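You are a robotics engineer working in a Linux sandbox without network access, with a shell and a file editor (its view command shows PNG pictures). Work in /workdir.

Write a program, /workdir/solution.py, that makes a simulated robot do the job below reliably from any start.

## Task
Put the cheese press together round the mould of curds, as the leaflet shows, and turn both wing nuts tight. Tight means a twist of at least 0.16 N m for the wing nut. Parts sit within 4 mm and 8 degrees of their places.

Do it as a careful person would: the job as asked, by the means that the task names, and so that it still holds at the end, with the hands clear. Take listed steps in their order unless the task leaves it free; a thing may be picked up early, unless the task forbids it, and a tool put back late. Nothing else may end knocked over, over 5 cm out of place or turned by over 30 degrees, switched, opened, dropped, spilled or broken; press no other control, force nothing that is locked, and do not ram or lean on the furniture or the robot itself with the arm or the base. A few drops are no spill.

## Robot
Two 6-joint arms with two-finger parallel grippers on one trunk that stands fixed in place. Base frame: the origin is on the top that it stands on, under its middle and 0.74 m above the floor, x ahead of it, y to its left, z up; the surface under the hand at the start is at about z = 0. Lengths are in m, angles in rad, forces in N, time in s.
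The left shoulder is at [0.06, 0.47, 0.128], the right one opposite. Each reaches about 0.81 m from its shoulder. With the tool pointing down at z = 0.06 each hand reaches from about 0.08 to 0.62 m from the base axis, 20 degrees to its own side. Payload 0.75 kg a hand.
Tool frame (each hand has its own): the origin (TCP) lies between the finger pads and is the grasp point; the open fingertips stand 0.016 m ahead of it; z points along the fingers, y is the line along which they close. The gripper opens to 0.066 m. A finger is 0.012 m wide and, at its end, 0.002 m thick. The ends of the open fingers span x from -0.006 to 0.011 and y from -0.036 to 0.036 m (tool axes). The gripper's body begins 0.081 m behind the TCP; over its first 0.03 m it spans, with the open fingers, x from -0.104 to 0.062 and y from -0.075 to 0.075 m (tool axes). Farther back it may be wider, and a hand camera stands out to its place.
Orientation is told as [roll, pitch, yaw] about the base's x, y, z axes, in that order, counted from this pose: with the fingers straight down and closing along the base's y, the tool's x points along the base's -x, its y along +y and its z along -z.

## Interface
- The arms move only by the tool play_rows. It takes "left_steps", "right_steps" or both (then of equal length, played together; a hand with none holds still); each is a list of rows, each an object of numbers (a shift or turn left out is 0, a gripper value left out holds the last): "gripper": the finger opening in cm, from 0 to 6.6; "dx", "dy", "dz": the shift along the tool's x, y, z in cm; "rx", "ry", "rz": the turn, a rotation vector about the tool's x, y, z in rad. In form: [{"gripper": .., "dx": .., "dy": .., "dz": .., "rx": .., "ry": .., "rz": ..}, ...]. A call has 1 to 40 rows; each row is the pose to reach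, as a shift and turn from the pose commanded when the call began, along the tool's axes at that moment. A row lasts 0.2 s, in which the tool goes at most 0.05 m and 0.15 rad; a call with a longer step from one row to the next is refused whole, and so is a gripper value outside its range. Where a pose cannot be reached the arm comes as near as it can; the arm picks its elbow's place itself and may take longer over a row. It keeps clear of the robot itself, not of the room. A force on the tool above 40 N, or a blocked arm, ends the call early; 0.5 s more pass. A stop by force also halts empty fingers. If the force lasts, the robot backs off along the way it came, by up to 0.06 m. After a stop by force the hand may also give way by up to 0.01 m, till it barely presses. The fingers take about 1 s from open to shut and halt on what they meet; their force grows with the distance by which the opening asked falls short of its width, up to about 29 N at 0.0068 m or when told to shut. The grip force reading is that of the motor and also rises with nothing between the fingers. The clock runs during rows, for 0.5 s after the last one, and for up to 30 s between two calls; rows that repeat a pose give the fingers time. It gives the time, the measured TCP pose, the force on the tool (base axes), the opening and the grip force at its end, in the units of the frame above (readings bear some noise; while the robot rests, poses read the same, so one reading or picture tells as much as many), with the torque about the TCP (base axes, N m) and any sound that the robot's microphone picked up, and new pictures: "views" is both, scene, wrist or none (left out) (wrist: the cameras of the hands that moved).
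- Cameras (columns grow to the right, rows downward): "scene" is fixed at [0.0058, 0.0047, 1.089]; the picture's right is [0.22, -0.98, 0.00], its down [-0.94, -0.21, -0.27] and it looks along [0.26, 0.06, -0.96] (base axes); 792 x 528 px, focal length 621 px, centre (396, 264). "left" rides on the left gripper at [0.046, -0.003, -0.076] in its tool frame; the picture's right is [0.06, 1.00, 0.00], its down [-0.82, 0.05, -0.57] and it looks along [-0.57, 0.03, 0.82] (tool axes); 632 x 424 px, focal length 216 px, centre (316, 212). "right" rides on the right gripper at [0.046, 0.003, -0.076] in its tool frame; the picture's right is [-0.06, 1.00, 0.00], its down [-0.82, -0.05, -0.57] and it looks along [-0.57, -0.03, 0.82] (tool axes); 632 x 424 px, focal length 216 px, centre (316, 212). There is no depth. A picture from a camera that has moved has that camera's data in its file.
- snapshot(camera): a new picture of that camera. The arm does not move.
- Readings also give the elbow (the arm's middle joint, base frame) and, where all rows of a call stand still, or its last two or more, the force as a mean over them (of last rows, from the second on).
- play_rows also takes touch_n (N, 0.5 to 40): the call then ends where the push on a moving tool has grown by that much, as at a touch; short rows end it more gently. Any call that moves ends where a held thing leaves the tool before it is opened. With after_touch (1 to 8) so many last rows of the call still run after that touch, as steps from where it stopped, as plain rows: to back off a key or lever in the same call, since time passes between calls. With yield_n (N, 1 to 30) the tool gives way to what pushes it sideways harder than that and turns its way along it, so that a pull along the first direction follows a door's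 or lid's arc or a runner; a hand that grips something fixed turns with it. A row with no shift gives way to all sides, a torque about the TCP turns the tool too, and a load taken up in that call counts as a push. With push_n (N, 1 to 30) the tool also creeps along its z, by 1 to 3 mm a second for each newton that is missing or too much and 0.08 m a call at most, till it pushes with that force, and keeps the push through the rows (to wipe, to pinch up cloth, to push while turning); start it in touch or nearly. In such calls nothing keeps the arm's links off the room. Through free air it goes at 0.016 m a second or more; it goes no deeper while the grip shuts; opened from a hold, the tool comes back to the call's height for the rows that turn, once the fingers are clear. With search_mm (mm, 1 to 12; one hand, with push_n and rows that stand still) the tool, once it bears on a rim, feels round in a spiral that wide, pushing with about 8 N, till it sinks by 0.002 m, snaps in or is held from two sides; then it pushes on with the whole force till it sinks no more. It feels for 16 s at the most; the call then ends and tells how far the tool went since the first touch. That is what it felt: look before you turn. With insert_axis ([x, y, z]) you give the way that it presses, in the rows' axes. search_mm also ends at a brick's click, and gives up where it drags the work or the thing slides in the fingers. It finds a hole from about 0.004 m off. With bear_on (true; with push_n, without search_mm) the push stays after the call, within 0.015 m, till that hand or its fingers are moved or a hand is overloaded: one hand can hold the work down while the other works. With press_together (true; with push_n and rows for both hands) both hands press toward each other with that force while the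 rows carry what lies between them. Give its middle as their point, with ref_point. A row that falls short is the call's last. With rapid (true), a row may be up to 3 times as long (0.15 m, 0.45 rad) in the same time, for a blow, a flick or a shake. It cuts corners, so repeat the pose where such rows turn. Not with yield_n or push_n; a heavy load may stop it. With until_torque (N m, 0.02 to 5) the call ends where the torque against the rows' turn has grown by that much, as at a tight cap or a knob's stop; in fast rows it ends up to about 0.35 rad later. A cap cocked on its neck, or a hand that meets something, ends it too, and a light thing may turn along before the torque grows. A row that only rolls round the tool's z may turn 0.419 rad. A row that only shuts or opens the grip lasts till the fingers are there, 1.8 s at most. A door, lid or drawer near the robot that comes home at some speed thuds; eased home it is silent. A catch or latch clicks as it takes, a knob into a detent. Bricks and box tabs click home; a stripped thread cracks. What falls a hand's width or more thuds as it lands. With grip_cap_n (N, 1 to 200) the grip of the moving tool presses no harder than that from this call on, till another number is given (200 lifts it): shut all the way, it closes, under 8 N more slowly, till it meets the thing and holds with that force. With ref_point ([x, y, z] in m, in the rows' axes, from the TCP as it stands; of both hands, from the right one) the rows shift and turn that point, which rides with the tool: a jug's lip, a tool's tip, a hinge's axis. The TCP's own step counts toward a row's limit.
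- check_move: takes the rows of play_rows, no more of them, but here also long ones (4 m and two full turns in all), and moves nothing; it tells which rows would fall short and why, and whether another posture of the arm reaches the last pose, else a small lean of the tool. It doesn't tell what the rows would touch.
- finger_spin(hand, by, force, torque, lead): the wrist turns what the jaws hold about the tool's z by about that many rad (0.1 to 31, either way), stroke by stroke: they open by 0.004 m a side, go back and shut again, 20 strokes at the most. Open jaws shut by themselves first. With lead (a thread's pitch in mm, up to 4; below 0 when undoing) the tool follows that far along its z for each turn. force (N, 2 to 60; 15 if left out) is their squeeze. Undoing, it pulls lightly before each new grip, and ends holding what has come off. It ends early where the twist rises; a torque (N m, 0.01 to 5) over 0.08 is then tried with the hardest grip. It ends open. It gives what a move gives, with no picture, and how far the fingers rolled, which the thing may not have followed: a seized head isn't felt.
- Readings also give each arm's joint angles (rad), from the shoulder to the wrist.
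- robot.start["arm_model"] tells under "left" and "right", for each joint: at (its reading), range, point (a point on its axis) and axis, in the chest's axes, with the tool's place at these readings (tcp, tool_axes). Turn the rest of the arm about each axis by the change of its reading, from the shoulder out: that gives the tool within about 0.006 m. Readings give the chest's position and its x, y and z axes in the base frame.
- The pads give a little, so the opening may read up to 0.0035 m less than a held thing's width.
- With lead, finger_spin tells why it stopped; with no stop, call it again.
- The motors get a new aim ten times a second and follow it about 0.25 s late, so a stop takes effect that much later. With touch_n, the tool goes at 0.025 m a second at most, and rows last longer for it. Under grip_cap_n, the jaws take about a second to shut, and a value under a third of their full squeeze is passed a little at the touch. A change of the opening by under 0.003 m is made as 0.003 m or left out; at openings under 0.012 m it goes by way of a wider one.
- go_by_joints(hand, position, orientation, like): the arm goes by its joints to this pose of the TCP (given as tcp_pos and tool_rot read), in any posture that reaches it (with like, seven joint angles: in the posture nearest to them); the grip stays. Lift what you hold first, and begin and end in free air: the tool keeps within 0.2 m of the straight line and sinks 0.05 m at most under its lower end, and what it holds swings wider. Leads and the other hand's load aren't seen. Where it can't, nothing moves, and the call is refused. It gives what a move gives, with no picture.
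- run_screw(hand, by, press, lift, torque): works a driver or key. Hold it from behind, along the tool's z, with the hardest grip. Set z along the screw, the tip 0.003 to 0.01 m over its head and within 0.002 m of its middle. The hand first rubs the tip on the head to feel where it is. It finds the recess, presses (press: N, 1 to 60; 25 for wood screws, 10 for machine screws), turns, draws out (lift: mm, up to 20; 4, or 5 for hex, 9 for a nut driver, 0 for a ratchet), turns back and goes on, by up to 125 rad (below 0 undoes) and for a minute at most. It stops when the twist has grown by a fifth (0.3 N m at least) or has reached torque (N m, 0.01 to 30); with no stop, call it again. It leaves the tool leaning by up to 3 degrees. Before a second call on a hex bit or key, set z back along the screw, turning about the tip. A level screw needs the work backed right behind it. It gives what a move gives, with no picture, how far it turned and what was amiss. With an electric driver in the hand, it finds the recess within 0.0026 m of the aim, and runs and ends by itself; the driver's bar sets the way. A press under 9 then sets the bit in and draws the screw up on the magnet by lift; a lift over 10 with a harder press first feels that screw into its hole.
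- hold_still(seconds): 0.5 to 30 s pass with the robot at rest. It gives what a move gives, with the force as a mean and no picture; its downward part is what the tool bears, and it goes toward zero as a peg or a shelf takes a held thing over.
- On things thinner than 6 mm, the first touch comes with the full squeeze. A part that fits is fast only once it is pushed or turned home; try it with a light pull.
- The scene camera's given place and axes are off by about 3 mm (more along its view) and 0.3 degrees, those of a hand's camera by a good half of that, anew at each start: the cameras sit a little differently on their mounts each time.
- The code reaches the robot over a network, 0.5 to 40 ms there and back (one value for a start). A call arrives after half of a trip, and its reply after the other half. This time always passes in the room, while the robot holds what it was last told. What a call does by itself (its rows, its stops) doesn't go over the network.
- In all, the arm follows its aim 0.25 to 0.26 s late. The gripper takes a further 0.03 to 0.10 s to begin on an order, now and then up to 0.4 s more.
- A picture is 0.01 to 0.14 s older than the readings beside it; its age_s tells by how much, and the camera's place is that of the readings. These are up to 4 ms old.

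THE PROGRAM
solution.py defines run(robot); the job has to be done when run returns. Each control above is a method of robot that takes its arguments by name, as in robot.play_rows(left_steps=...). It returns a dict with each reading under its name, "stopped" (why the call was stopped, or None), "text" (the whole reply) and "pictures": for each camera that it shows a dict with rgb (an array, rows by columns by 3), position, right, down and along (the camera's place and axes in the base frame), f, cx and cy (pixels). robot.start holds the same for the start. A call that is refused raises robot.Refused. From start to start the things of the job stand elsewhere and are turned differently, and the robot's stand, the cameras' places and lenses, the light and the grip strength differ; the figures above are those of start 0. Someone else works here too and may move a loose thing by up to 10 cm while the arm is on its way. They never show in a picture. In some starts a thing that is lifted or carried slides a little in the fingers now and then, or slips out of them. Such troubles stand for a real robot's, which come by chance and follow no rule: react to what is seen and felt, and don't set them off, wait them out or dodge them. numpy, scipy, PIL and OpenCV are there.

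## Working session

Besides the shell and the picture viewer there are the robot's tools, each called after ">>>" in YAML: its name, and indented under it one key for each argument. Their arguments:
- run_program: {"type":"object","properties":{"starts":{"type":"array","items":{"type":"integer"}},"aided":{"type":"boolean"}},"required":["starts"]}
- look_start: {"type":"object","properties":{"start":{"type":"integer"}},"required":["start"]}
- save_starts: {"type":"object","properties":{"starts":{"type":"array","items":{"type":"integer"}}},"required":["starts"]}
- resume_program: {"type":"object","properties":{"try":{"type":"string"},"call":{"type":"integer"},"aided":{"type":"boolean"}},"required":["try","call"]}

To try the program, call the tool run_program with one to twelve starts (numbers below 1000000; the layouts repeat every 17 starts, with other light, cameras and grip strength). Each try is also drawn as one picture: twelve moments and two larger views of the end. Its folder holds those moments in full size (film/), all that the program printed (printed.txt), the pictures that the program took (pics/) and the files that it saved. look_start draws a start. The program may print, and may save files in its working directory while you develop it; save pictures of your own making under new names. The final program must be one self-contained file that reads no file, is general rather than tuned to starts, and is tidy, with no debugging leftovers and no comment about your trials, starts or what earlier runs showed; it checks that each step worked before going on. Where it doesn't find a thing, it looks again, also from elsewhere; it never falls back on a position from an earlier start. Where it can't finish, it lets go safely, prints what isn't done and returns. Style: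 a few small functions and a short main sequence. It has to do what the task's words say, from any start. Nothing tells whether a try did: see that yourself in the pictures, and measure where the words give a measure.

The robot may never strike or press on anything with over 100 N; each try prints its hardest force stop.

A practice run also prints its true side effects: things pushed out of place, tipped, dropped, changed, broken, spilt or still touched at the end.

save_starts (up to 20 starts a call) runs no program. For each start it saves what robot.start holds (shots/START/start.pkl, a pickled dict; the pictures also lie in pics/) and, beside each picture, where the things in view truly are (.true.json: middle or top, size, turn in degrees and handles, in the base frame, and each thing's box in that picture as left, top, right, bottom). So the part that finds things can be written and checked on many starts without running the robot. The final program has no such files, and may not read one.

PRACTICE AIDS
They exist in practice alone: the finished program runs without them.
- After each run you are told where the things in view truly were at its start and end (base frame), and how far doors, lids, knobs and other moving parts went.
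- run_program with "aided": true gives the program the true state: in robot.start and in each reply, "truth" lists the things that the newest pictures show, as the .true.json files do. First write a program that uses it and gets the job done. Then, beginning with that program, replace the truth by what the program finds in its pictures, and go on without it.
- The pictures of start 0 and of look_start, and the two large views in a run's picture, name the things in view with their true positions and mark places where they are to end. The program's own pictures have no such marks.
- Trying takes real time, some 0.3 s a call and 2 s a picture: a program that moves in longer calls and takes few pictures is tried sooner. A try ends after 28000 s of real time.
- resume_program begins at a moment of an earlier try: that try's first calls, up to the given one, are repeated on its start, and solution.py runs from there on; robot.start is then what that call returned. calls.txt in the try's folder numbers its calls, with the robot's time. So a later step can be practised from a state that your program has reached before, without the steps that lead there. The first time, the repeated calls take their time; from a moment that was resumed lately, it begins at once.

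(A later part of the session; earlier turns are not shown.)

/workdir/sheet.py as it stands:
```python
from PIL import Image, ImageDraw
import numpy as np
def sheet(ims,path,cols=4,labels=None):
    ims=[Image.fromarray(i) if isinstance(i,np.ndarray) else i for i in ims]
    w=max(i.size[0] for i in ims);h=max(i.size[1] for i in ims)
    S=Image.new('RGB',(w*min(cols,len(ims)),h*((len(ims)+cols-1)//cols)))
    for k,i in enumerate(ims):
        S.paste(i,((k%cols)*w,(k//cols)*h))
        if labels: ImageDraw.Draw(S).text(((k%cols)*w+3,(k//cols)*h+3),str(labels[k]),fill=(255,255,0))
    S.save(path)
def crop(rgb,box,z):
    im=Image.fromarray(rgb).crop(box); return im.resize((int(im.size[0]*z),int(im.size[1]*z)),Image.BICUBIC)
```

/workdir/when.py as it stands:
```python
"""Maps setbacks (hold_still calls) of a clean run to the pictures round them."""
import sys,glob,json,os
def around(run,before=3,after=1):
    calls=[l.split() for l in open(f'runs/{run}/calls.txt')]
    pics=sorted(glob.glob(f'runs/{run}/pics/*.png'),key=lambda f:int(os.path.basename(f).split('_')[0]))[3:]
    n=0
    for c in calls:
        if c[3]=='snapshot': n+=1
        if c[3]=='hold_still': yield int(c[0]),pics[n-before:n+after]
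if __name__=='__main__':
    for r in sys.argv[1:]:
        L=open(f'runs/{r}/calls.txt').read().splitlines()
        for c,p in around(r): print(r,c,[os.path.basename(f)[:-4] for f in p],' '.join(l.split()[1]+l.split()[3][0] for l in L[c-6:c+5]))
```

>>> run_program:
  starts: [79,80,81,82,83,87,91,93,55,62,64,65]

```text
start 79: the program ran to its end; ended at 3065 s after 1848 calls; force stops 0; side effects: none; picture: runs/056_start79/film.png
truly, at the start (base frame, m): cheese press base middle [0.423, -0.028, 0.1], turned 40.0 degrees; drip tray middle [0.438, 0.186, 0.007], turned -173.0 degrees; draining dish middle [0.265, 0.218, 0.011], turned -84.0 degrees; curd mould middle [0.32, -0.437, 0.035], turned 164.0 degrees; wooden follower middle [0.482, -0.238, 0.015], turned -2.0 degrees; pusher block middle [0.228, -0.228, 0.017], turned -97.0 degrees; pressure bar middle [0.248, -0.068, 0.01], turned -94.0 degrees; pressure gauge middle [0.405, 0.325, 0.036], turned -90.0 degrees; press spring middle [0.419, 0.404, 0.015], turned 22.0 degrees; brass collar middle [0.188, 0.094, 0.004], turned -9.0 degrees; press spring middle [0.434, -0.341, 0.015], turned 164.0 degrees; brass collar middle [0.092, -0.19, 0.004], turned 180.0 degrees; wing nut middle [0.161, -0.033, 0.008], turned 148.0 degrees; wing nut middle [0.119, -0.301, 0.008], turned 43.0 degrees; leaflet middle [0.693, -0.002, 0.133], turned -90.0 degrees
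truly, at the end (base frame, m): cheese press base middle [0.414, -0.027, 0.1], turned 46.0 degrees; drip tray middle [0.415, -0.028, 0.037], turned 113.0 degrees; draining dish middle [0.415, -0.028, 0.044], turned 157.0 degrees; curd mould middle [0.415, -0.028, 0.073], turned 149.0 degrees; wooden follower middle [0.416, -0.027, 0.101], turned 44.0 degrees; pusher block middle [0.415, -0.027, 0.115], turned -136.0 degrees; pressure bar middle [0.415, -0.027, 0.142], turned -134.0 degrees; pressure gauge middle [0.414, -0.026, 0.166], turned -134.0 degrees; press spring middle [0.475, 0.037, 0.167], turned 73.0 degrees; brass collar middle [0.354, -0.09, 0.186], turned -11.0 degrees; press spring middle [0.353, -0.09, 0.167], turned -151.0 degrees; brass collar middle [0.475, 0.037, 0.186], turned -122.0 degrees; wing nut middle [0.475, 0.036, 0.202], turned 56.0 degrees; wing nut middle [0.353, -0.091, 0.202], turned -162.0 degrees
The press is put together and both wing nuts are tight.

start 80: the program ran to its end; ended at 3067 s after 1816 calls; force stops 0; side effects: none; picture: runs/056_start80/film.png
truly, at the start (base frame, m): cheese press base middle [0.415, 0.076, 0.1], turned 175.0 degrees; drip tray middle [0.461, 0.294, 0.007], turned 41.0 degrees; draining dish middle [0.288, 0.29, 0.011], turned -86.0 degrees; curd mould middle [0.211, -0.146, 0.035], turned -2.0 degrees; wooden follower middle [0.429, -0.089, 0.015], turned 19.0 degrees; pusher block middle [0.422, -0.354, 0.017], turned -40.0 degrees; pressure bar middle [0.202, 0.09, 0.01], turned 73.0 degrees; pressure gauge middle [0.405, 0.425, 0.036], turned -90.0 degrees; press spring middle [0.199, 0.304, 0.015], turned 99.0 degrees; brass collar middle [0.264, 0.445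, 0.004], turned -142.0 degrees; press spring middle [0.073, -0.135, 0.015], turned -155.0 degrees; brass collar middle [0.074, 0.028, 0.004], turned -8.0 degrees; wing nut middle [0.434, 0.546, 0.008], turned 28.0 degrees; wing nut middle [0.152, -0.274, 0.008], turned -59.0 degrees; dairy towel middle [0.68, -0.32, 0.008], turned -82.0 degrees; garden cabbage middle [0.67, -0.78, 0.068], turned -90.0 degrees
truly, at the end (base frame, m): cheese press base middle [0.388, 0.061, 0.1], turned 171.0 degrees; drip tray middle [0.389, 0.06, 0.037], turned 60.0 degrees; draining dish middle [0.389, 0.06, 0.044], turned -9.0 degrees; curd mould middle [0.389, 0.061, 0.073], turned -8.0 degrees; wooden follower middle [0.388, 0.061, 0.101], turned -47.0 degrees; pusher block middle [0.388, 0.06, 0.115], turned -49.0 degrees; pressure bar middle [0.387, 0.061, 0.142], turned -9.0 degrees; pressure gauge middle [0.387, 0.061, 0.166], turned -9.0 degrees; press spring middle [0.3, 0.074, 0.167], turned 2.0 degrees; brass collar middle [0.3, 0.074, 0.186], turned 46.0 degrees; press spring middle [0.474, 0.048, 0.167], turned -68.0 degrees; brass collar middle [0.474, 0.047, 0.186], turned 108.0 degrees; wing nut middle [0.475, 0.047, 0.202], turned 134.0 degrees; wing nut middle [0.301, 0.074, 0.202], turned -53.0 degrees
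Setback: the follower does not lie as it did
The press is put together and both wing nuts are tight.

start 81: the program ran to its end; ended at 2687 s after 1680 calls; force stops 0; side effects: none; picture: runs/056_start81/film.png
truly, at the start (base frame, m): cheese press base middle [0.232, 0.035, 0.1], turned -92.0 degrees; drip tray middle [0.34, 0.264, 0.007], turned -81.0 degrees; draining dish middle [0.325, 0.507, 0.011], turned -119.0 degrees; curd mould middle [0.219, -0.18, 0.035], turned -62.0 degrees; wooden follower middle [0.405, -0.248, 0.015], turned -94.0 degrees; pusher block middle [-0.025, -0.196, 0.017], turned -179.0 degrees; pressure bar middle [0.116, 0.055, 0.01], turned -91.0 degrees; pressure gauge middle [0.305, 0.375, 0.036], turned -90.0 degrees; press spring middle [0.35, 0.065, 0.015], turned 24.0 degrees; brass collar middle [0.073, 0.232, 0.004], turned 52.0 degrees; press spring middle [0.176, -0.297, 0.015], turned 87.0 degrees; brass collar middle [0.373, -0.383, 0.004], turned 128.0 degrees; wing nut middle [0.117, 0.324, 0.008], turned -165.0 degrees; wing nut middle [0.253, -0.334, 0.008], turned 48.0 degrees; dairy towel middle [0.58, -0.37, 0.008], turned -82.0 degrees; leaflet middle [0.566, 0.048, 0.133], turned -84.0 degrees
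truly, at the end (base frame, m): cheese press base middle [0.235, 0.037, 0.1], turned -91.0 degrees; drip tray middle [0.234, 0.037, 0.037], turned -157.0 degrees; draining dish middle [0.234, 0.038, 0.044], turned 75.0 degrees; curd mould middle [0.235, 0.038, 0.073], turned -60.0 degrees; wooden follower middle [0.235, 0.038, 0.101], turned -49.0 degrees; pusher block middle [0.235, 0.038, 0.115], turned 78.0 degrees; pressure bar middle [0.235, 0.037, 0.142], turned -90.0 degrees; pressure gauge middle [0.235, 0.036, 0.166], turned -90.0 degrees; press spring middle [0.236, 0.125, 0.167], turned 84.0 degrees; brass collar middle [0.235, 0.126, 0.186], turned 84.0 degrees; press spring middle [0.234, -0.052, 0.167], turned -135.0 degrees; brass collar middle [0.234, -0.051, 0.186], turned -125.0 degrees; wing nut middle [0.235, 0.125, 0.202], turned -58.0 degrees; wing nut middle [0.234, -0.051, 0.202], turned 80.0 degrees; dairy towel middle [0.58, -0.37, 0.008], turned -82.0 degrees
The press is put together and both wing nuts are tight.

start 82: the program ran to its end; ended at 2880 s after 1738 calls; force stops 0; side effects: none; picture: runs/056_start82/film.png
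truly, at the start (base frame, m): cheese press base middle [0.205, 0.041, 0.1], turned -97.0 degrees; drip tray middle [0.373, 0.204, 0.007], turned -91.0 degrees; draining dish middle [0.202, 0.266, 0.011], turned -88.0 degrees; curd mould middle [0.145, -0.204, 0.035], turned -7.0 degrees; wooden follower middle [0.308, -0.406, 0.015], turned -114.0 degrees; pusher block middle [0.315, -0.169, 0.017], turned -9.0 degrees; pressure bar middle [0.339, -0.002, 0.01], turned -83.0 degrees; pressure gauge middle [0.305, 0.375, 0.036], turned -90.0 degrees; press spring middle [0.061, 0.053, 0.015], turned 66.0 degrees; brass collar middle [-0.001, 0.223, 0.004], turned 152.0 degrees; press spring middle [0.058, -0.172, 0.015], turned -69.0 degrees; brass collar middle [0.006, -0.127, 0.004], turned -168.0 degrees; wing nut middle [0.096, 0.22, 0.008], turned 95.0 degrees; wing nut middle [0.196, -0.367, 0.008], turned -16.0 degrees; leaflet middle [0.593, -0.007, 0.133], turned -90.0 degrees
truly, at the end (base frame, m): cheese press base middle [0.209, 0.042, 0.1], turned -101.0 degrees; drip tray middle [0.209, 0.041, 0.037], turned -177.0 degrees; draining dish middle [0.21, 0.043, 0.044], turned -94.0 degrees; curd mould middle [0.209, 0.042, 0.073], turned 41.0 degrees; wooden follower middle [0.209, 0.041, 0.101], turned -140.0 degrees; pusher block middle [0.209, 0.041, 0.115], turned -5.0 degrees; pressure bar middle [0.21, 0.042, 0.142], turned -101.0 degrees; pressure gauge middle [0.21, 0.042, 0.166], turned -102.0 degrees; press spring middle [0.227, 0.128, 0.167], turned 57.0 degrees; brass collar middle [0.227, 0.128, 0.186], turned -165.0 degrees; press spring middle [0.192, -0.044, 0.167], turned -144.0 degrees; brass collar middle [0.192, -0.044, 0.186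], turned 110.0 degrees; wing nut middle [0.227, 0.128, 0.202], turned 109.0 degrees; wing nut middle [0.192, -0.044, 0.202], turned 78.0 degrees; dairy towel middle [0.58, -0.37, 0.008], turned -82.0 degrees
The press is put together and both wing nuts are tight.

start 83: the program ran to its end; ended at 2960 s after 1763 calls; force stops 0; side effects: none; picture: runs/056_start83/film.png
truly, at the start (base frame, m): cheese press base middle [0.379, 0.015, 0.1], turned -95.0 degrees; drip tray middle [0.548, 0.365, 0.007], turned 155.0 degrees; draining dish middle [0.245, 0.245, 0.011], turned 2.0 degrees; curd mould middle [0.262, -0.251, 0.035], turned -100.0 degrees; wooden follower middle [0.418, -0.179, 0.015], turned -81.0 degrees; pusher block middle [0.383, -0.299, 0.017], turned -168.0 degrees; pressure bar middle [0.168, 0.002, 0.01], turned 107.0 degrees; pressure gauge middle [0.405, 0.375, 0.036], turned -90.0 degrees; press spring middle [0.332, 0.432, 0.015], turned 24.0 degrees; brass collar middle [0.363, 0.195, 0.004], turned -82.0 degrees; press spring middle [0.069, -0.132, 0.015], turned -52.0 degrees; brass collar middle [0.486, -0.391, 0.004], turned -27.0 degrees; wing nut middle [0.499, 0.181, 0.008], turned 160.0 degrees; wing nut middle [0.076, -0.072, 0.008], turned 63.0 degrees; leaflet middle [0.658, 0.027, 0.133], turned -91.0 degrees
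truly, at the end (base frame, m): cheese press base middle [0.379, 0.015, 0.1], turned -93.0 degrees; drip tray middle [0.38, 0.014, 0.037], turned -176.0 degrees; draining dish middle [0.379, 0.016, 0.044], turned -79.0 degrees; curd mould middle [0.379, 0.015, 0.073], turned -27.0 degrees; wooden follower middle [0.379, 0.016, 0.101], turned -87.0 degrees; pusher block middle [0.38, 0.015, 0.115], turned -97.0 degrees; pressure bar middle [0.379, 0.016, 0.142], turned 87.0 degrees; pressure gauge middle [0.379, 0.016, 0.166], turned -93.0 degrees; press spring middle [0.384, 0.103, 0.167], turned -95.0 degrees; brass collar middle [0.383, 0.103, 0.186], turned -116.0 degrees; press spring middle [0.374, -0.072, 0.167], turned -156.0 degrees; brass collar middle [0.374, -0.072, 0.186], turned 31.0 degrees; wing nut middle [0.384, 0.103, 0.202], turned 121.0 degrees; wing nut middle [0.374, -0.073, 0.202], turned -154.0 degrees
Setback: the block does not lie as it did
Setback: the right arm was at the end of its reach
The press is put together and both wing nuts are tight.

start 87: the program ran to its end; ended at 2909 s after 1787 calls; force stops 0; side effects: none; picture: runs/056_start87/film.png
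truly, at the start (base frame, m): cheese press base middle [0.311, -0.083, 0.1], turned -89.0 degrees; drip tray middle [0.375, 0.163, 0.007], turned -90.0 degrees; draining dish middle [0.202, 0.143, 0.011], turned -75.0 degrees; curd mould middle [0.114, -0.304, 0.035], turned -169.0 degrees; wooden follower middle [0.271, -0.285, 0.015], turned -60.0 degrees; pusher block middle [0.458, -0.127, 0.017], turned -49.0 degrees; pressure bar middle [0.179, -0.066, 0.01], turned 78.0 degrees; pressure gauge middle [0.355, 0.275, 0.036], turned -90.0 degrees; press spring middle [0.418, 0.034, 0.015], turned 34.0 degrees; brass collar middle [0.214, 0.339, 0.004], turned -116.0 degrees; press spring middle [0.411, -0.255, 0.015], turned 88.0 degrees; wing nut middle [0.481, 0.003, 0.008], turned -139.0 degrees; wing nut middle [0.241, -0.435, 0.008], turned -110.0 degrees; leaflet middle [0.625, -0.062, 0.133], turned -91.0 degrees
truly, at the end (base frame, m): cheese press base middle [0.316, -0.078, 0.1], turned -94.0 degrees; drip tray middle [0.316, -0.079, 0.037], turned -135.0 degrees; draining dish middle [0.316, -0.079, 0.044], turned -107.0 degrees; curd mould middle [0.315, -0.079, 0.073], turned -99.0 degrees; wooden follower middle [0.315, -0.078, 0.101], turned -48.0 degrees; pusher block middle [0.315, -0.078, 0.115], turned -2.0 degrees; pressure bar middle [0.316, -0.078, 0.142], turned 86.0 degrees; pressure gauge middle [0.316, -0.078, 0.166], turned -94.0 degrees; press spring middle [0.322, 0.01, 0.167], turned 81.0 degrees; brass collar middle [0.322, 0.01, 0.186], turned -19.0 degrees; press spring middle [0.309, -0.165, 0.167], turned 43.0 degrees; brass collar middle [0.309, -0.165, 0.186], turned 116.0 degrees; wing nut middle [0.322, 0.009,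 0.202], turned 123.0 degrees; wing nut middle [0.309, -0.166, 0.202], turned -103.0 degrees; dairy towel middle [0.63, -0.47, 0.008], turned -82.0 degrees
The press is put together and both wing nuts are tight.

start 91: the program ran to its end; ended at 3124 s after 1827 calls; force stops 0; side effects: none; picture: runs/056_start91/film.png
truly, at the start (base frame, m): cheese press base middle [0.405, -0.042, 0.1], turned -3.0 degrees; drip tray middle [0.446, 0.144, 0.007], turned -52.0 degrees; draining dish middle [0.22, 0.145, 0.011], turned -2.0 degrees; curd mould middle [0.337, -0.201, 0.035], turned -89.0 degrees; wooden follower middle [0.427, -0.446, 0.015], turned 134.0 degrees; pusher block middle [0.05, -0.217, 0.017], turned 46.0 degrees; pressure bar middle [0.215, -0.07, 0.01], turned -90.0 degrees; pressure gauge middle [0.405, 0.275, 0.036], turned -90.0 degrees; press spring middle [0.543, 0.334, 0.015], turned -22.0 degrees; brass collar middle [0.205, 0.316, 0.004], turned -131.0 degrees; press spring middle [0.449, -0.242, 0.015], turned 157.0 degrees; brass collar middle [0.121, -0.151, 0.004], turned -29.0 degrees; wing nut middle [0.012, 0.128, 0.008], turned 139.0 degrees; wing nut middle [0.258, 0.016, 0.008], turned 104.0 degrees; leaflet middle [0.678, -0.068, 0.133], turned -88.0 degrees
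truly, at the end (base frame, m): cheese press base middle [0.407, -0.039, 0.1], turned 0.0 degrees; drip tray middle [0.406, -0.04, 0.037], turned -7.0 degrees; draining dish middle [0.407, -0.039, 0.044], turned -27.0 degrees; curd mould middle [0.406, -0.039, 0.073], turned -136.0 degrees; wooden follower middle [0.405, -0.039, 0.101], turned 148.0 degrees; pusher block middle [0.405, -0.04, 0.115], turned -91.0 degrees; pressure bar middle [0.406, -0.04, 0.142], turned -180.0 degrees; pressure gauge middle [0.406, -0.039, 0.166], turned -180.0 degrees; brass collar middle [0.318, -0.039, 0.186], turned -44.0 degrees; press spring middle [0.494, -0.039, 0.167], turned 115.0 degrees; brass collar middle [0.494, -0.039, 0.186], turned -150.0 degrees; wing nut middle [0.495, -0.039, 0.202], turned 156.0 degrees; wing nut middle [0.319, -0.039, 0.202], turned -18.0 degrees
The press is put together and both wing nuts are tight.

start 93: the program ran to its end; ended at 3467 s after 2005 calls; force stops 0; side effects: none; picture: runs/056_start93/film.png
truly, at the start (base frame, m): cheese press base middle [0.326, -0.056, 0.1], turned 171.0 degrees; drip tray middle [0.449, 0.13, 0.007], turned -104.0 degrees; draining dish middle [0.282, 0.133, 0.011], turned -72.0 degrees; curd mould middle [0.281, -0.317, 0.035], turned -81.0 degrees; wooden follower middle [0.427, -0.238, 0.015], turned 2.0 degrees; pusher block middle [0.08, -0.286, 0.017], turned 102.0 degrees; pressure bar middle [0.162, -0.075, 0.01], turned -91.0 degrees; pressure gauge middle [0.355, 0.275, 0.036], turned -90.0 degrees; press spring middle [0.089, 0.231, 0.015], turned -39.0 degrees; brass collar middle [0.1, 0.275, 0.004], turned -11.0 degrees; press spring middle [0.372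, -0.468, 0.015], turned 125.0 degrees; brass collar middle [0.083, -0.04, 0.004], turned -153.0 degrees; wing nut middle [0.174, 0.113, 0.008], turned 139.0 degrees; wing nut middle [0.186, -0.42, 0.008], turned 12.0 degrees; leaflet middle [0.644, -0.071, 0.133], turned -89.0 degrees
truly, at the end (base frame, m): cheese press base middle [0.33, -0.062, 0.1], turned 165.0 degrees; drip tray middle [0.33, -0.062, 0.037], turned -105.0 degrees; draining dish middle [0.33, -0.062, 0.044], turned -9.0 degrees; curd mould middle [0.33, -0.062, 0.073], turned -158.0 degrees; wooden follower middle [0.331, -0.062, 0.101], turned -1.0 degrees; pusher block middle [0.33, -0.062, 0.115], turned 57.0 degrees; pressure bar middle [0.331, -0.061, 0.142], turned 165.0 degrees; pressure gauge middle [0.331, -0.061, 0.166], turned 165.0 degrees; press spring middle [0.246, -0.039, 0.167], turned 69.0 degrees; brass collar middle [0.246, -0.039, 0.186], turned -131.0 degrees; press spring middle [0.416, -0.083, 0.167], turned -74.0 degrees; brass collar middle [0.416, -0.084, 0.186], turned 150.0 degrees; wing nut middle [0.245, -0.039, 0.202], turned -102.0 degrees; wing nut middle [0.415, -0.084, 0.202], turned -127.0 degrees; dairy towel middle [0.63, -0.47, 0.008], turned -82.0 degrees
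Setback: the spring does not lie as it did
The press is put together and both wing nuts are tight.

start 55: the program ran to its end; ended at 2965 s after 1790 calls; force stops 0; side effects: none; picture: runs/056_start55/film.png
truly, at the start (base frame, m): cheese press base middle [0.377, 0.031, 0.1], turned -89.0 degrees; drip tray middle [0.502, 0.229, 0.007], turned 2.0 degrees; draining dish middle [0.289, 0.317, 0.011], turned 86.0 degrees; curd mould middle [0.308, -0.179, 0.035], turned -85.0 degrees; wooden follower middle [0.525, 0.035, 0.015], turned 82.0 degrees; pusher block middle [0.49, -0.202, 0.017], turned -107.0 degrees; pressure bar middle [0.255, 0.089, 0.01], turned -87.0 degrees; pressure gauge middle [0.405, 0.375, 0.036], turned -90.0 degrees; press spring middle [0.285, 0.458, 0.015], turned 81.0 degrees; brass collar middle [0.165, 0.041, 0.004], turned -114.0 degrees; press spring middle [0.246, -0.357, 0.015], turned -89.0 degrees; brass collar middle [0.348, -0.311, 0.004], turned 37.0 degrees; wing nut middle [0.191, 0.361, 0.008], turned 162.0 degrees; wing nut middle [0.101, -0.064, 0.008], turned -57.0 degrees; leaflet middle [0.693, -0.017, 0.133], turned -89.0 degrees
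truly, at the end (base frame, m): cheese press base middle [0.375, 0.017, 0.1], turned -95.0 degrees; drip tray middle [0.375, 0.017, 0.037], turned 13.0 degrees; draining dish middle [0.374, 0.017, 0.044], turned -12.0 degrees; curd mould middle [0.375, 0.017, 0.073], turned -27.0 degrees; wooden follower middle [0.375, 0.016, 0.101], turned 154.0 degrees; pusher block middle [0.376, 0.016, 0.115], turned 157.0 degrees; pressure bar middle [0.374, 0.016, 0.142], turned -95.0 degrees; pressure gauge middle [0.374, 0.016, 0.166], turned -95.0 degrees; press spring middle [0.381, 0.104, 0.167], turned -47.0 degrees; brass collar middle [0.381, 0.104, 0.186], turned -91.0 degrees; press spring middle [0.366, -0.071, 0.167], turned -173.0 degrees; brass collar middle [0.366, -0.071, 0.186], turned -12.0 degrees; wing nut middle [0.382, 0.105, 0.202], turned 136.0 degrees; wing nut middle [0.367, -0.071, 0.202], turned -103.0 degrees
The press is put together and both wing nuts are tight.

start 62: the program ran to its end; ended at 3073 s after 1869 calls; force stops 0; side effects: none; picture: runs/056_start62/film.png
truly, at the start (base frame, m): cheese press base middle [0.423, -0.028, 0.1], turned 40.0 degrees; drip tray middle [0.438, 0.186, 0.007], turned -173.0 degrees; draining dish middle [0.264, 0.218, 0.011], turned -84.0 degrees; curd mould middle [0.32, -0.437, 0.035], turned 164.0 degrees; wooden follower middle [0.482, -0.238, 0.015], turned -2.0 degrees; pusher block middle [0.228, -0.228, 0.017], turned -97.0 degrees; pressure bar middle [0.248, -0.068, 0.01], turned -94.0 degrees; pressure gauge middle [0.405, 0.325, 0.036], turned -90.0 degrees; press spring middle [0.418, 0.404, 0.015], turned 22.0 degrees; brass collar middle [0.188, 0.094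, 0.004], turned -9.0 degrees; press spring middle [0.434, -0.341, 0.015], turned 164.0 degrees; brass collar middle [0.092, -0.19, 0.004], turned 180.0 degrees; wing nut middle [0.161, -0.033, 0.008], turned 148.0 degrees; wing nut middle [0.119, -0.301, 0.008], turned 43.0 degrees; leaflet middle [0.693, -0.002, 0.133], turned -90.0 degrees
truly, at the end (base frame, m): cheese press base middle [0.418, -0.018, 0.1], turned 52.0 degrees; drip tray middle [0.418, -0.018, 0.037], turned 120.0 degrees; draining dish middle [0.419, -0.019, 0.044], turned 165.0 degrees; curd mould middle [0.419, -0.018, 0.073], turned 157.0 degrees; wooden follower middle [0.419, -0.017, 0.101], turned 52.0 degrees; pusher block middle [0.418, -0.017, 0.115], turned -132.0 degrees; pressure bar middle [0.419, -0.018, 0.142], turned -128.0 degrees; pressure gauge middle [0.419, -0.018, 0.166], turned -128.0 degrees; press spring middle [0.473, 0.052, 0.167], turned 79.0 degrees; brass collar middle [0.364, -0.087, 0.186], turned -10.0 degrees; press spring middle [0.364, -0.087, 0.167], turned -156.0 degrees; brass collar middle [0.473, 0.051, 0.186], turned -101.0 degrees; wing nut middle [0.473, 0.051, 0.202], turned -86.0 degrees; wing nut middle [0.364, -0.087, 0.202], turned -160.0 degrees
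Setback: the right arm was stopped in row 6 (right hand): the held thing left the tool; the commanded pose is now the measured one
Setback: the fingers do not get round the collar
The press is put together and both wing nuts are tight.

start 64: the program ran to its end; ended at 2895 s after 1730 calls; force stops 0; side effects: none; picture: runs/056_start64/film.png
truly, at the start (base frame, m): cheese press base middle [0.232, 0.035, 0.1], turned -92.0 degrees; drip tray middle [0.34, 0.264, 0.007], turned -81.0 degrees; draining dish middle [0.325, 0.507, 0.011], turned -119.0 degrees; curd mould middle [0.219, -0.18, 0.035], turned -62.0 degrees; wooden follower middle [0.405, -0.248, 0.015], turned -94.0 degrees; pusher block middle [-0.025, -0.196, 0.017], turned -179.0 degrees; pressure bar middle [0.116, 0.055, 0.01], turned -91.0 degrees; pressure gauge middle [0.305, 0.375, 0.036], turned -90.0 degrees; press spring middle [0.35, 0.065, 0.015], turned 24.0 degrees; brass collar middle [0.073, 0.232, 0.004], turned 52.0 degrees; press spring middle [0.176, -0.297, 0.015], turned 87.0 degrees; brass collar middle [0.373, -0.383, 0.004], turned 128.0 degrees; wing nut middle [0.117, 0.324, 0.008], turned -165.0 degrees; wing nut middle [0.253, -0.334, 0.008], turned 48.0 degrees; dairy towel middle [0.58, -0.37, 0.008], turned -82.0 degrees; garden cabbage middle [0.57, -0.83, 0.068], turned -90.0 degrees
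truly, at the end (base frame, m): cheese press base middle [0.229, 0.032, 0.1], turned -94.0 degrees; drip tray middle [0.229, 0.033, 0.037], turned -161.0 degrees; draining dish middle [0.228, 0.032, 0.044], turned 91.0 degrees; curd mould middle [0.229, 0.032, 0.073], turned -55.0 degrees; wooden follower middle [0.228, 0.032, 0.101], turned -36.0 degrees; pusher block middle [0.228, 0.032, 0.115], turned 90.0 degrees; pressure bar middle [0.229, 0.032, 0.142], turned -94.0 degrees; pressure gauge middle [0.228, 0.033, 0.166], turned -94.0 degrees; press spring middle [0.234, 0.121, 0.167], turned 81.0 degrees; brass collar middle [0.234, 0.12, 0.186], turned 76.0 degrees; press spring middle [0.222, -0.055, 0.167], turned -132.0 degrees; brass collar middle [0.223, -0.055, 0.186], turned -133.0 degrees; wing nut middle [0.235, 0.12, 0.202], turned -70.0 degrees; wing nut middle [0.223, -0.055, 0.202], turned 54.0 degrees; dairy towel middle [0.58, -0.37, 0.008], turned -82.0 degrees
The press is put together and both wing nuts are tight.

start 65: the program ran to its end; ended at 6202 s after 2028 calls; force stops 0; side effects: none; picture: runs/056_start65/film.png
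truly, at the start (base frame, m): cheese press base middle [0.205, 0.041, 0.1], turned -97.0 degrees; drip tray middle [0.373, 0.204, 0.007], turned -91.0 degrees; draining dish middle [0.202, 0.266, 0.011], turned -88.0 degrees; curd mould middle [0.145, -0.204, 0.035], turned -7.0 degrees; wooden follower middle [0.308, -0.406, 0.015], turned -114.0 degrees; pusher block middle [0.315, -0.169, 0.017], turned -9.0 degrees; pressure bar middle [0.339, -0.002, 0.01], turned -83.0 degrees; pressure gauge middle [0.305, 0.375, 0.036], turned -90.0 degrees; press spring middle [0.061, 0.053, 0.015], turned 66.0 degrees; brass collar middle [-0.001, 0.223, 0.004], turned 152.0 degrees; press spring middle [0.058, -0.172, 0.015], turned -69.0 degrees; brass collar middle [0.006, -0.127, 0.004], turned -168.0 degrees; wing nut middle [0.096, 0.22, 0.008], turned 95.0 degrees; wing nut middle [0.196, -0.367, 0.008], turned -16.0 degrees; leaflet middle [0.593, -0.007, 0.133], turned -90.0 degrees
truly, at the end (base frame, m): cheese press base middle [0.205, 0.041, 0.1], turned -97.0 degrees; drip tray middle [0.206, 0.041, 0.037], turned -162.0 degrees; draining dish middle [0.205, 0.041, 0.044], turned -97.0 degrees; curd mould middle [0.205, 0.041, 0.073], turned 44.0 degrees; wooden follower middle [0.205, 0.04, 0.101], turned -137.0 degrees; pusher block middle [0.206, 0.04, 0.115], turned -5.0 degrees; pressure bar middle [0.205, 0.042, 0.142], turned -98.0 degrees; pressure gauge middle [0.205, 0.042, 0.166], turned -98.0 degrees; brass collar middle [0.217, 0.128, 0.186], turned -171.0 degrees; press spring middle [0.194, -0.045, 0.167], turned -137.0 degrees; brass collar middle [0.194, -0.046, 0.186], turned -152.0 degrees; wing nut middle [0.217, 0.128, 0.209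], turned 148.0 degrees; wing nut middle [0.331, -0.719, 0.008], turned -80.0 degrees; dairy towel middle [0.58, -0.37, 0.008], turned -82.0 degrees
Setback: the left arm was stopped in row 4 (left hand): the held thing left the tool; the commanded pose is now the measured one
Setback: the tray does not lie as it did
Setback: the nut does not lie as it did
Setback: the nut does not lie as it did
Setback: the nut does not lie as it did
Setback: the nut does not lie as it did
Setback: the nut does not lie as it did
Setback: no nut can be found
Setback: the nut does not lie as it did
Setback: the nut does not lie as it did
Setback: the nut does not lie as it did
Setback: the nut does not lie as it did
Not done: start the wing nuts, centre the mould, tighten the wing nuts, leave the press where it stood
```

```bash
cd /workdir && python when.py 056_start65; cat pics.py; ls runs/056_start65 runs/056_start65/pics | head -30; ls runs/056_start65/pics | wc -l
```

```text
056_start65 167 ['182_left', '186_left', '188_left', '207_scene'] 493.3p 494.0p 495.1p 496.0p 497.8p 499.3h 500.2p 501.1p 502.9p 503.6g 507.5p
056_start65 209 ['238_left', '240_left', '244_left', '252_scene'] 599.8s 607.0p 608.9c 612.1p 612.1s 613.9h 614.9p 615.8p 617.5p 618.2g 621.4p
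056_start65 1376 ['1427_left', '1429_scene', '1432_left', '1439_scene'] 2961.2p 2961.2s 2970.0c 2976.4p 2976.4s 2979.2h 2980.2p 2981.1p 2982.8p 2983.5g 2990.1p
056_start65 1473 ['1526_left', '1528_scene', '1531_left', '1538_scene'] 3495.2p 3495.2s 3512.1c 3517.7p 3517.7s 3520.5h 3521.4p 3522.3p 3524.1p 3524.8g 3530.2p
056_start65 1552 ['1606_left', '1608_scene', '1611_left', '1618_scene'] 3915.8p 3915.8s 3925.8c 3931.9p 3932.0s 3934.5h 3935.4p 3936.3p 3938.0p 3938.8g 3944.9p
056_start65 1616 ['1670_left', '1672_scene', '1675_left', '1682_scene'] 4205.2p 4205.2s 4220.4c 4225.2p 4225.2s 4227.8h 4228.7p 4229.6p 4231.4p 4232.1g 4237.0p
056_start65 1678 ['1732_left', '1734_scene', '1737_left', '1744_scene'] 4487.4p 4487.4s 4496.7c 4503.1p 4503.1s 4505.8h 4506.7p 4507.6p 4509.3p 4510.0g 4516.4p
056_start65 1743 ['1798_left', '1800_left', '1802_scene', '1804_scene'] 4777.0s 4784.5p 4784.5s 4794.4p 4794.4s 4799.6h 4799.6s 4803.3s 4809.5p 4809.5s 4817.5p
056_start65 1809 ['1863_left', '1866_scene', '1869_left', '1876_scene'] 5115.6p 5115.6s 5125.9c 5130.5p 5130.5s 5133.1h 5134.1p 5135.0p 5136.7p 5137.4g 5141.9p
056_start65 1885 ['1941_left', '1943_scene', '1946_left', '1953_scene'] 5492.8p 5492.8s 5509.8c 5514.8p 5514.8s 5517.8h 5518.7p 5519.6p 5521.3p 5522.1g 5527.2p
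056_start65 1956 ['2012_left', '2014_scene', '2017_left', '2024_scene'] 5827.4p 5827.4s 5837.6c 5841.8p 5841.8s 5843.7h 5844.6p 5845.5p 5847.2p 5848.0g 5852.1p
056_start65 2023 ['2079_left', '2081_scene', '2084_left'] 6160.4p 6160.4s 6183.0c 6188.6p 6188.6s 6191.7h 6192.7p 6193.6p 6195.3p 6196.0g 6201.6p
from sheet import *
import glob,sys,os
def files(run):
    fs=sorted(glob.glob('runs/%s/pics/*.png'%run),key=lambda f:int(os.path.basename(f).split('_')[0]))[3:]
    sn=[int(l.split()[0]) for l in open('runs/%s/calls.txt'%run) if 'snapshot' in l]
    return dict(zip(sn,fs))
if __name__=='__main__':
    A=[]
    for a in sys.argv[1:]:
        if '_' in a: F=files(a)
        elif '-' in a: lo,hi=map(int,a.split('-')); print([(n,f.split('_')[-1][0]) for n,f in F.items() if lo<=n<=hi])
        else: A.append((a,F[int(a)]))
    sheet([Image.open(f).resize((474,318)) for n,f in A],'v/s.png',4,[n for n,f in A])
runs/056_start65:
calls.txt
film
film.png
pics
printed.txt
solution.py

runs/056_start65/pics:
000_left.json
000_left.png
000_right.json
000_right.png
000_scene.json
000_scene.png
003_left.json
003_left.png
007_right.json
007_right.png
008_scene.json
008_scene.png
009_scene.json
009_scene.png
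010_scene.json
010_scene.png
013_left.json
013_left.png
016_left.json
016_left.png
019_left.json
1058
```

View /workdir/runs/056_start65/film.png

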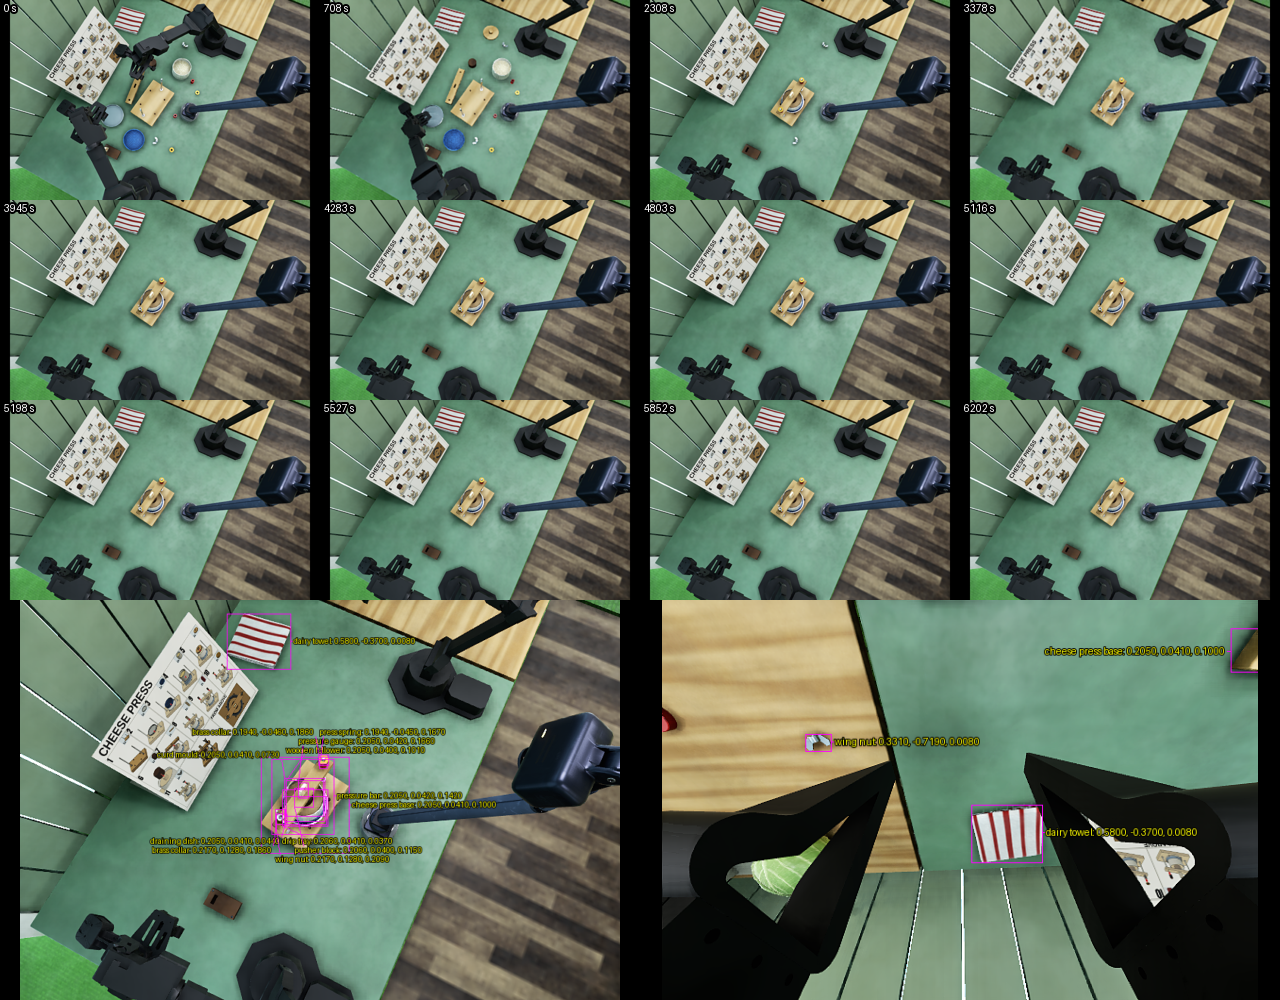

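```bash
cd /workdir && python pics.py 056_start65 1230-1480; sed -n 1240,1380p runs/056_start65/calls.txt | cut -c1-170
```

```text
[(1231, 'r'), (1235, 'r'), (1266, 's'), (1268, 'r'), (1272, 'r'), (1274, 'r'), (1309, 's'), (1311, 'r'), (1314, 'r'), (1316, 's'), (1318, 'l'), (1320, 'l'), (1322, 's'), (1324, 'l'), (1326, 'l'), (1329, 'r'), (1331, 'r'), (1335, 'l'), (1337, 'l'), (1340, 'r'), (1342, 'r'), (1344, 'r'), (1346, 'r'), (1348, 'r'), (1350, 'r'), (1353, 'l'), (1355, 'l'), (1358, 'r'), (1360, 'r'), (1363, 'r'), (1365, 'r'), (1368, 'l'), (1370, 'l'), (1372, 's'), (1375, 'l'), (1382, 's'), (1383, 's'), (1385, 'l'), (1387, 'l'), (1389, 's'), (1391, 'l'), (1393, 'l'), (1395, 's'), (1397, 'r'), (1399, 'r'), (1401, 'r'), (1403, 'r'), (1406, 'r'), (1409, 'r'), (1411, 'r'), (1413, 'r'), (1417, 'l'), (1419, 'l'), (1422, 'r'), (1424, 'r'), (1426, 'r'), (1428, 'r'), (1431, 'r'), (1434, 'r'), (1437, 'l'), (1439, 'l'), (1442, 'l'), (1447, 'l'), (1451, 'r'), (1454, 'r'), (1458, 'r'), (1462, 'r'), (1465, 'l'), (1467, 'l'), (1469, 's'), (1472, 'l'), (1479, 's'), (1480, 's')]
1240 2514.2 s play_rows
1241 2514.9 s play_rows
1242 2515.6 s play_rows
1243 2516.3 s play_rows
1244 2517.0 s play_rows
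1245 2517.7 s play_rows
1246 2518.4 s play_rows
1247 2519.1 s play_rows
1248 2519.8 s play_rows
1249 2520.6 s play_rows
1250 2521.3 s play_rows
1251 2522.0 s play_rows
1252 2522.7 s play_rows
1253 2523.4 s play_rows
1254 2524.1 s play_rows
1255 2524.8 s play_rows
1256 2525.6 s play_rows
1257 2527.6 s play_rows
1258 2528.3 s play_rows
1259 2529.0 s play_rows
1260 2529.7 s play_rows
1261 2530.4 s play_rows
1262 2531.3 s play_rows
1263 2532.2 s play_rows
1264 2533.6 s play_rows
1265 2541.7 s play_rows
1266 2541.7 s snapshot
1267 2545.1 s play_rows
1268 2545.1 s snapshot
1269 2558.2 s play_rows
1270 2572.5 s check_move
1271 2576.6 s play_rows
1272 2576.6 s snapshot
1273 2578.8 s play_rows
1274 2578.8 s snapshot
1275 2581.1 s play_rows
1276 2581.8 s play_rows
1277 2582.5 s play_rows
1278 2583.2 s play_rows
1279 2583.9 s play_rows
1280 2584.7 s play_rows
1281 2585.4 s play_rows
1282 2586.1 s play_rows
1283 2586.8 s play_rows
1284 2587.5 s play_rows
1285 2588.2 s play_rows
1286 2588.9 s play_rows
1287 2589.6 s play_rows
1288 2590.3 s play_rows
1289 2591.5 s play_rows
1290 2592.4 s play_rows
1291 2593.7 s play_rows
1292 2595.6 s play_rows
1293 2596.5 s play_rows
1294 2597.2 s play_rows
1295 2598.0 s play_rows
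1296 2598.7 s play_rows
1297 2599.4 s play_rows
1298 2600.2 s play_rows
1299 2600.9 s play_rows
1300 2601.6 s play_rows
1301 2602.4 s play_rows
1302 2603.1 s play_rows
1303 2603.8 s play_rows
1304 2604.5 s play_rows
1305 2605.4 s play_rows
1306 2606.3 s play_rows
1307 2607.7 s play_rows
1308 2611.2 s play_rows
1309 2611.2 s snapshot
1310 2620.9 s play_rows
1311 2620.9 s snapshot
1312 2640.8 s play_rows
1313 2648.7 s play_rows
1314 2648.7 s snapshot
1315 2664.7 s play_rows
1316 2664.7 s snapshot
1317 2670.7 s play_rows
1318 2670.7 s snapshot
1319 2685.1 s play_rows
1320 2685.1 s snapshot
1321 2698.1 s play_rows
1322 2698.1 s snapshot
1323 2705.2 s play_rows
1324 2705.2 s snapshot
1325 2715.0 s play_rows
1326 2715.0 s snapshot
1327 2725.8 s play_rows
1328 2730.5 s play_rows
1329 2730.5 s snapshot
1330 2739.7 s play_rows
1331 2739.7 s snapshot
1332 2752.4 s play_rows
1333 2761.0 s play_rows
1334 2762.2 s play_rows
1335 2762.2 s snapshot
1336 2771.3 s play_rows
1337 2771.3 s snapshot
1338 2781.4 s play_rows
1339 2783.9 s play_rows
1340 2783.9 s snapshot
1341 2794.3 s play_rows
1342 2794.3 s snapshot
1343 2806.5 s play_rows
1344 2806.5 s snapshot
1345 2820.9 s play_rows
1346 2820.9 s snapshot
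1347 2829.6 s play_rows
1348 2829.6 s snapshot
1349 2840.6 s play_rows
1350 2840.6 s snapshot
1351 2854.9 s play_rows
1352 2860.7 s play_rows
1353 2860.7 s snapshot
1354 2870.2 s play_rows
1355 2870.2 s snapshot
1356 2877.7 s play_rows
1357 2884.0 s play_rows
1358 2884.0 s snapshot
1359 2893.7 s play_rows
1360 2893.7 s snapshot
1361 2907.9 s play_rows
1362 2912.6 s play_rows
1363 2912.6 s snapshot
1364 2924.2 s play_rows
1365 2924.2 s snapshot
1366 2938.0 s play_rows
1367 2944.3 s play_rows
1368 2944.3 s snapshot
1369 2951.2 s play_rows
1370 2951.3 s snapshot
1371 2961.2 s play_rows
1372 2961.2 s snapshot
1373 2970.0 s check_move
1374 2976.4 s play_rows
1375 2976.4 s snapshot
1376 2979.2 s hold_still
1377 2980.2 s play_rows
1378 2981.1 s play_rows
1379 2982.8 s play_rows
1380 2983.5 s go_by_jointsTraceback (most recent call last):
  File "/workdir/pics.py", line 13, in <module>
    sheet([Image.open(f).resize((474,318)) for n,f in A],'v/s.png',4,[n for n,f in A])
    ~~~~~^^^^^^^^^^^^^^^^^^^^^^^^^^^^^^^^^^^^^^^^^^^^^^^^^^^^^^^^^^^^^^^^^^^^^^^^^^^^^
  File "/workdir/sheet.py", line 5, in sheet
    w=max(i.size[0] for i in ims);h=max(i.size[1] for i in ims)
ValueError: max() iterable argument is empty
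```

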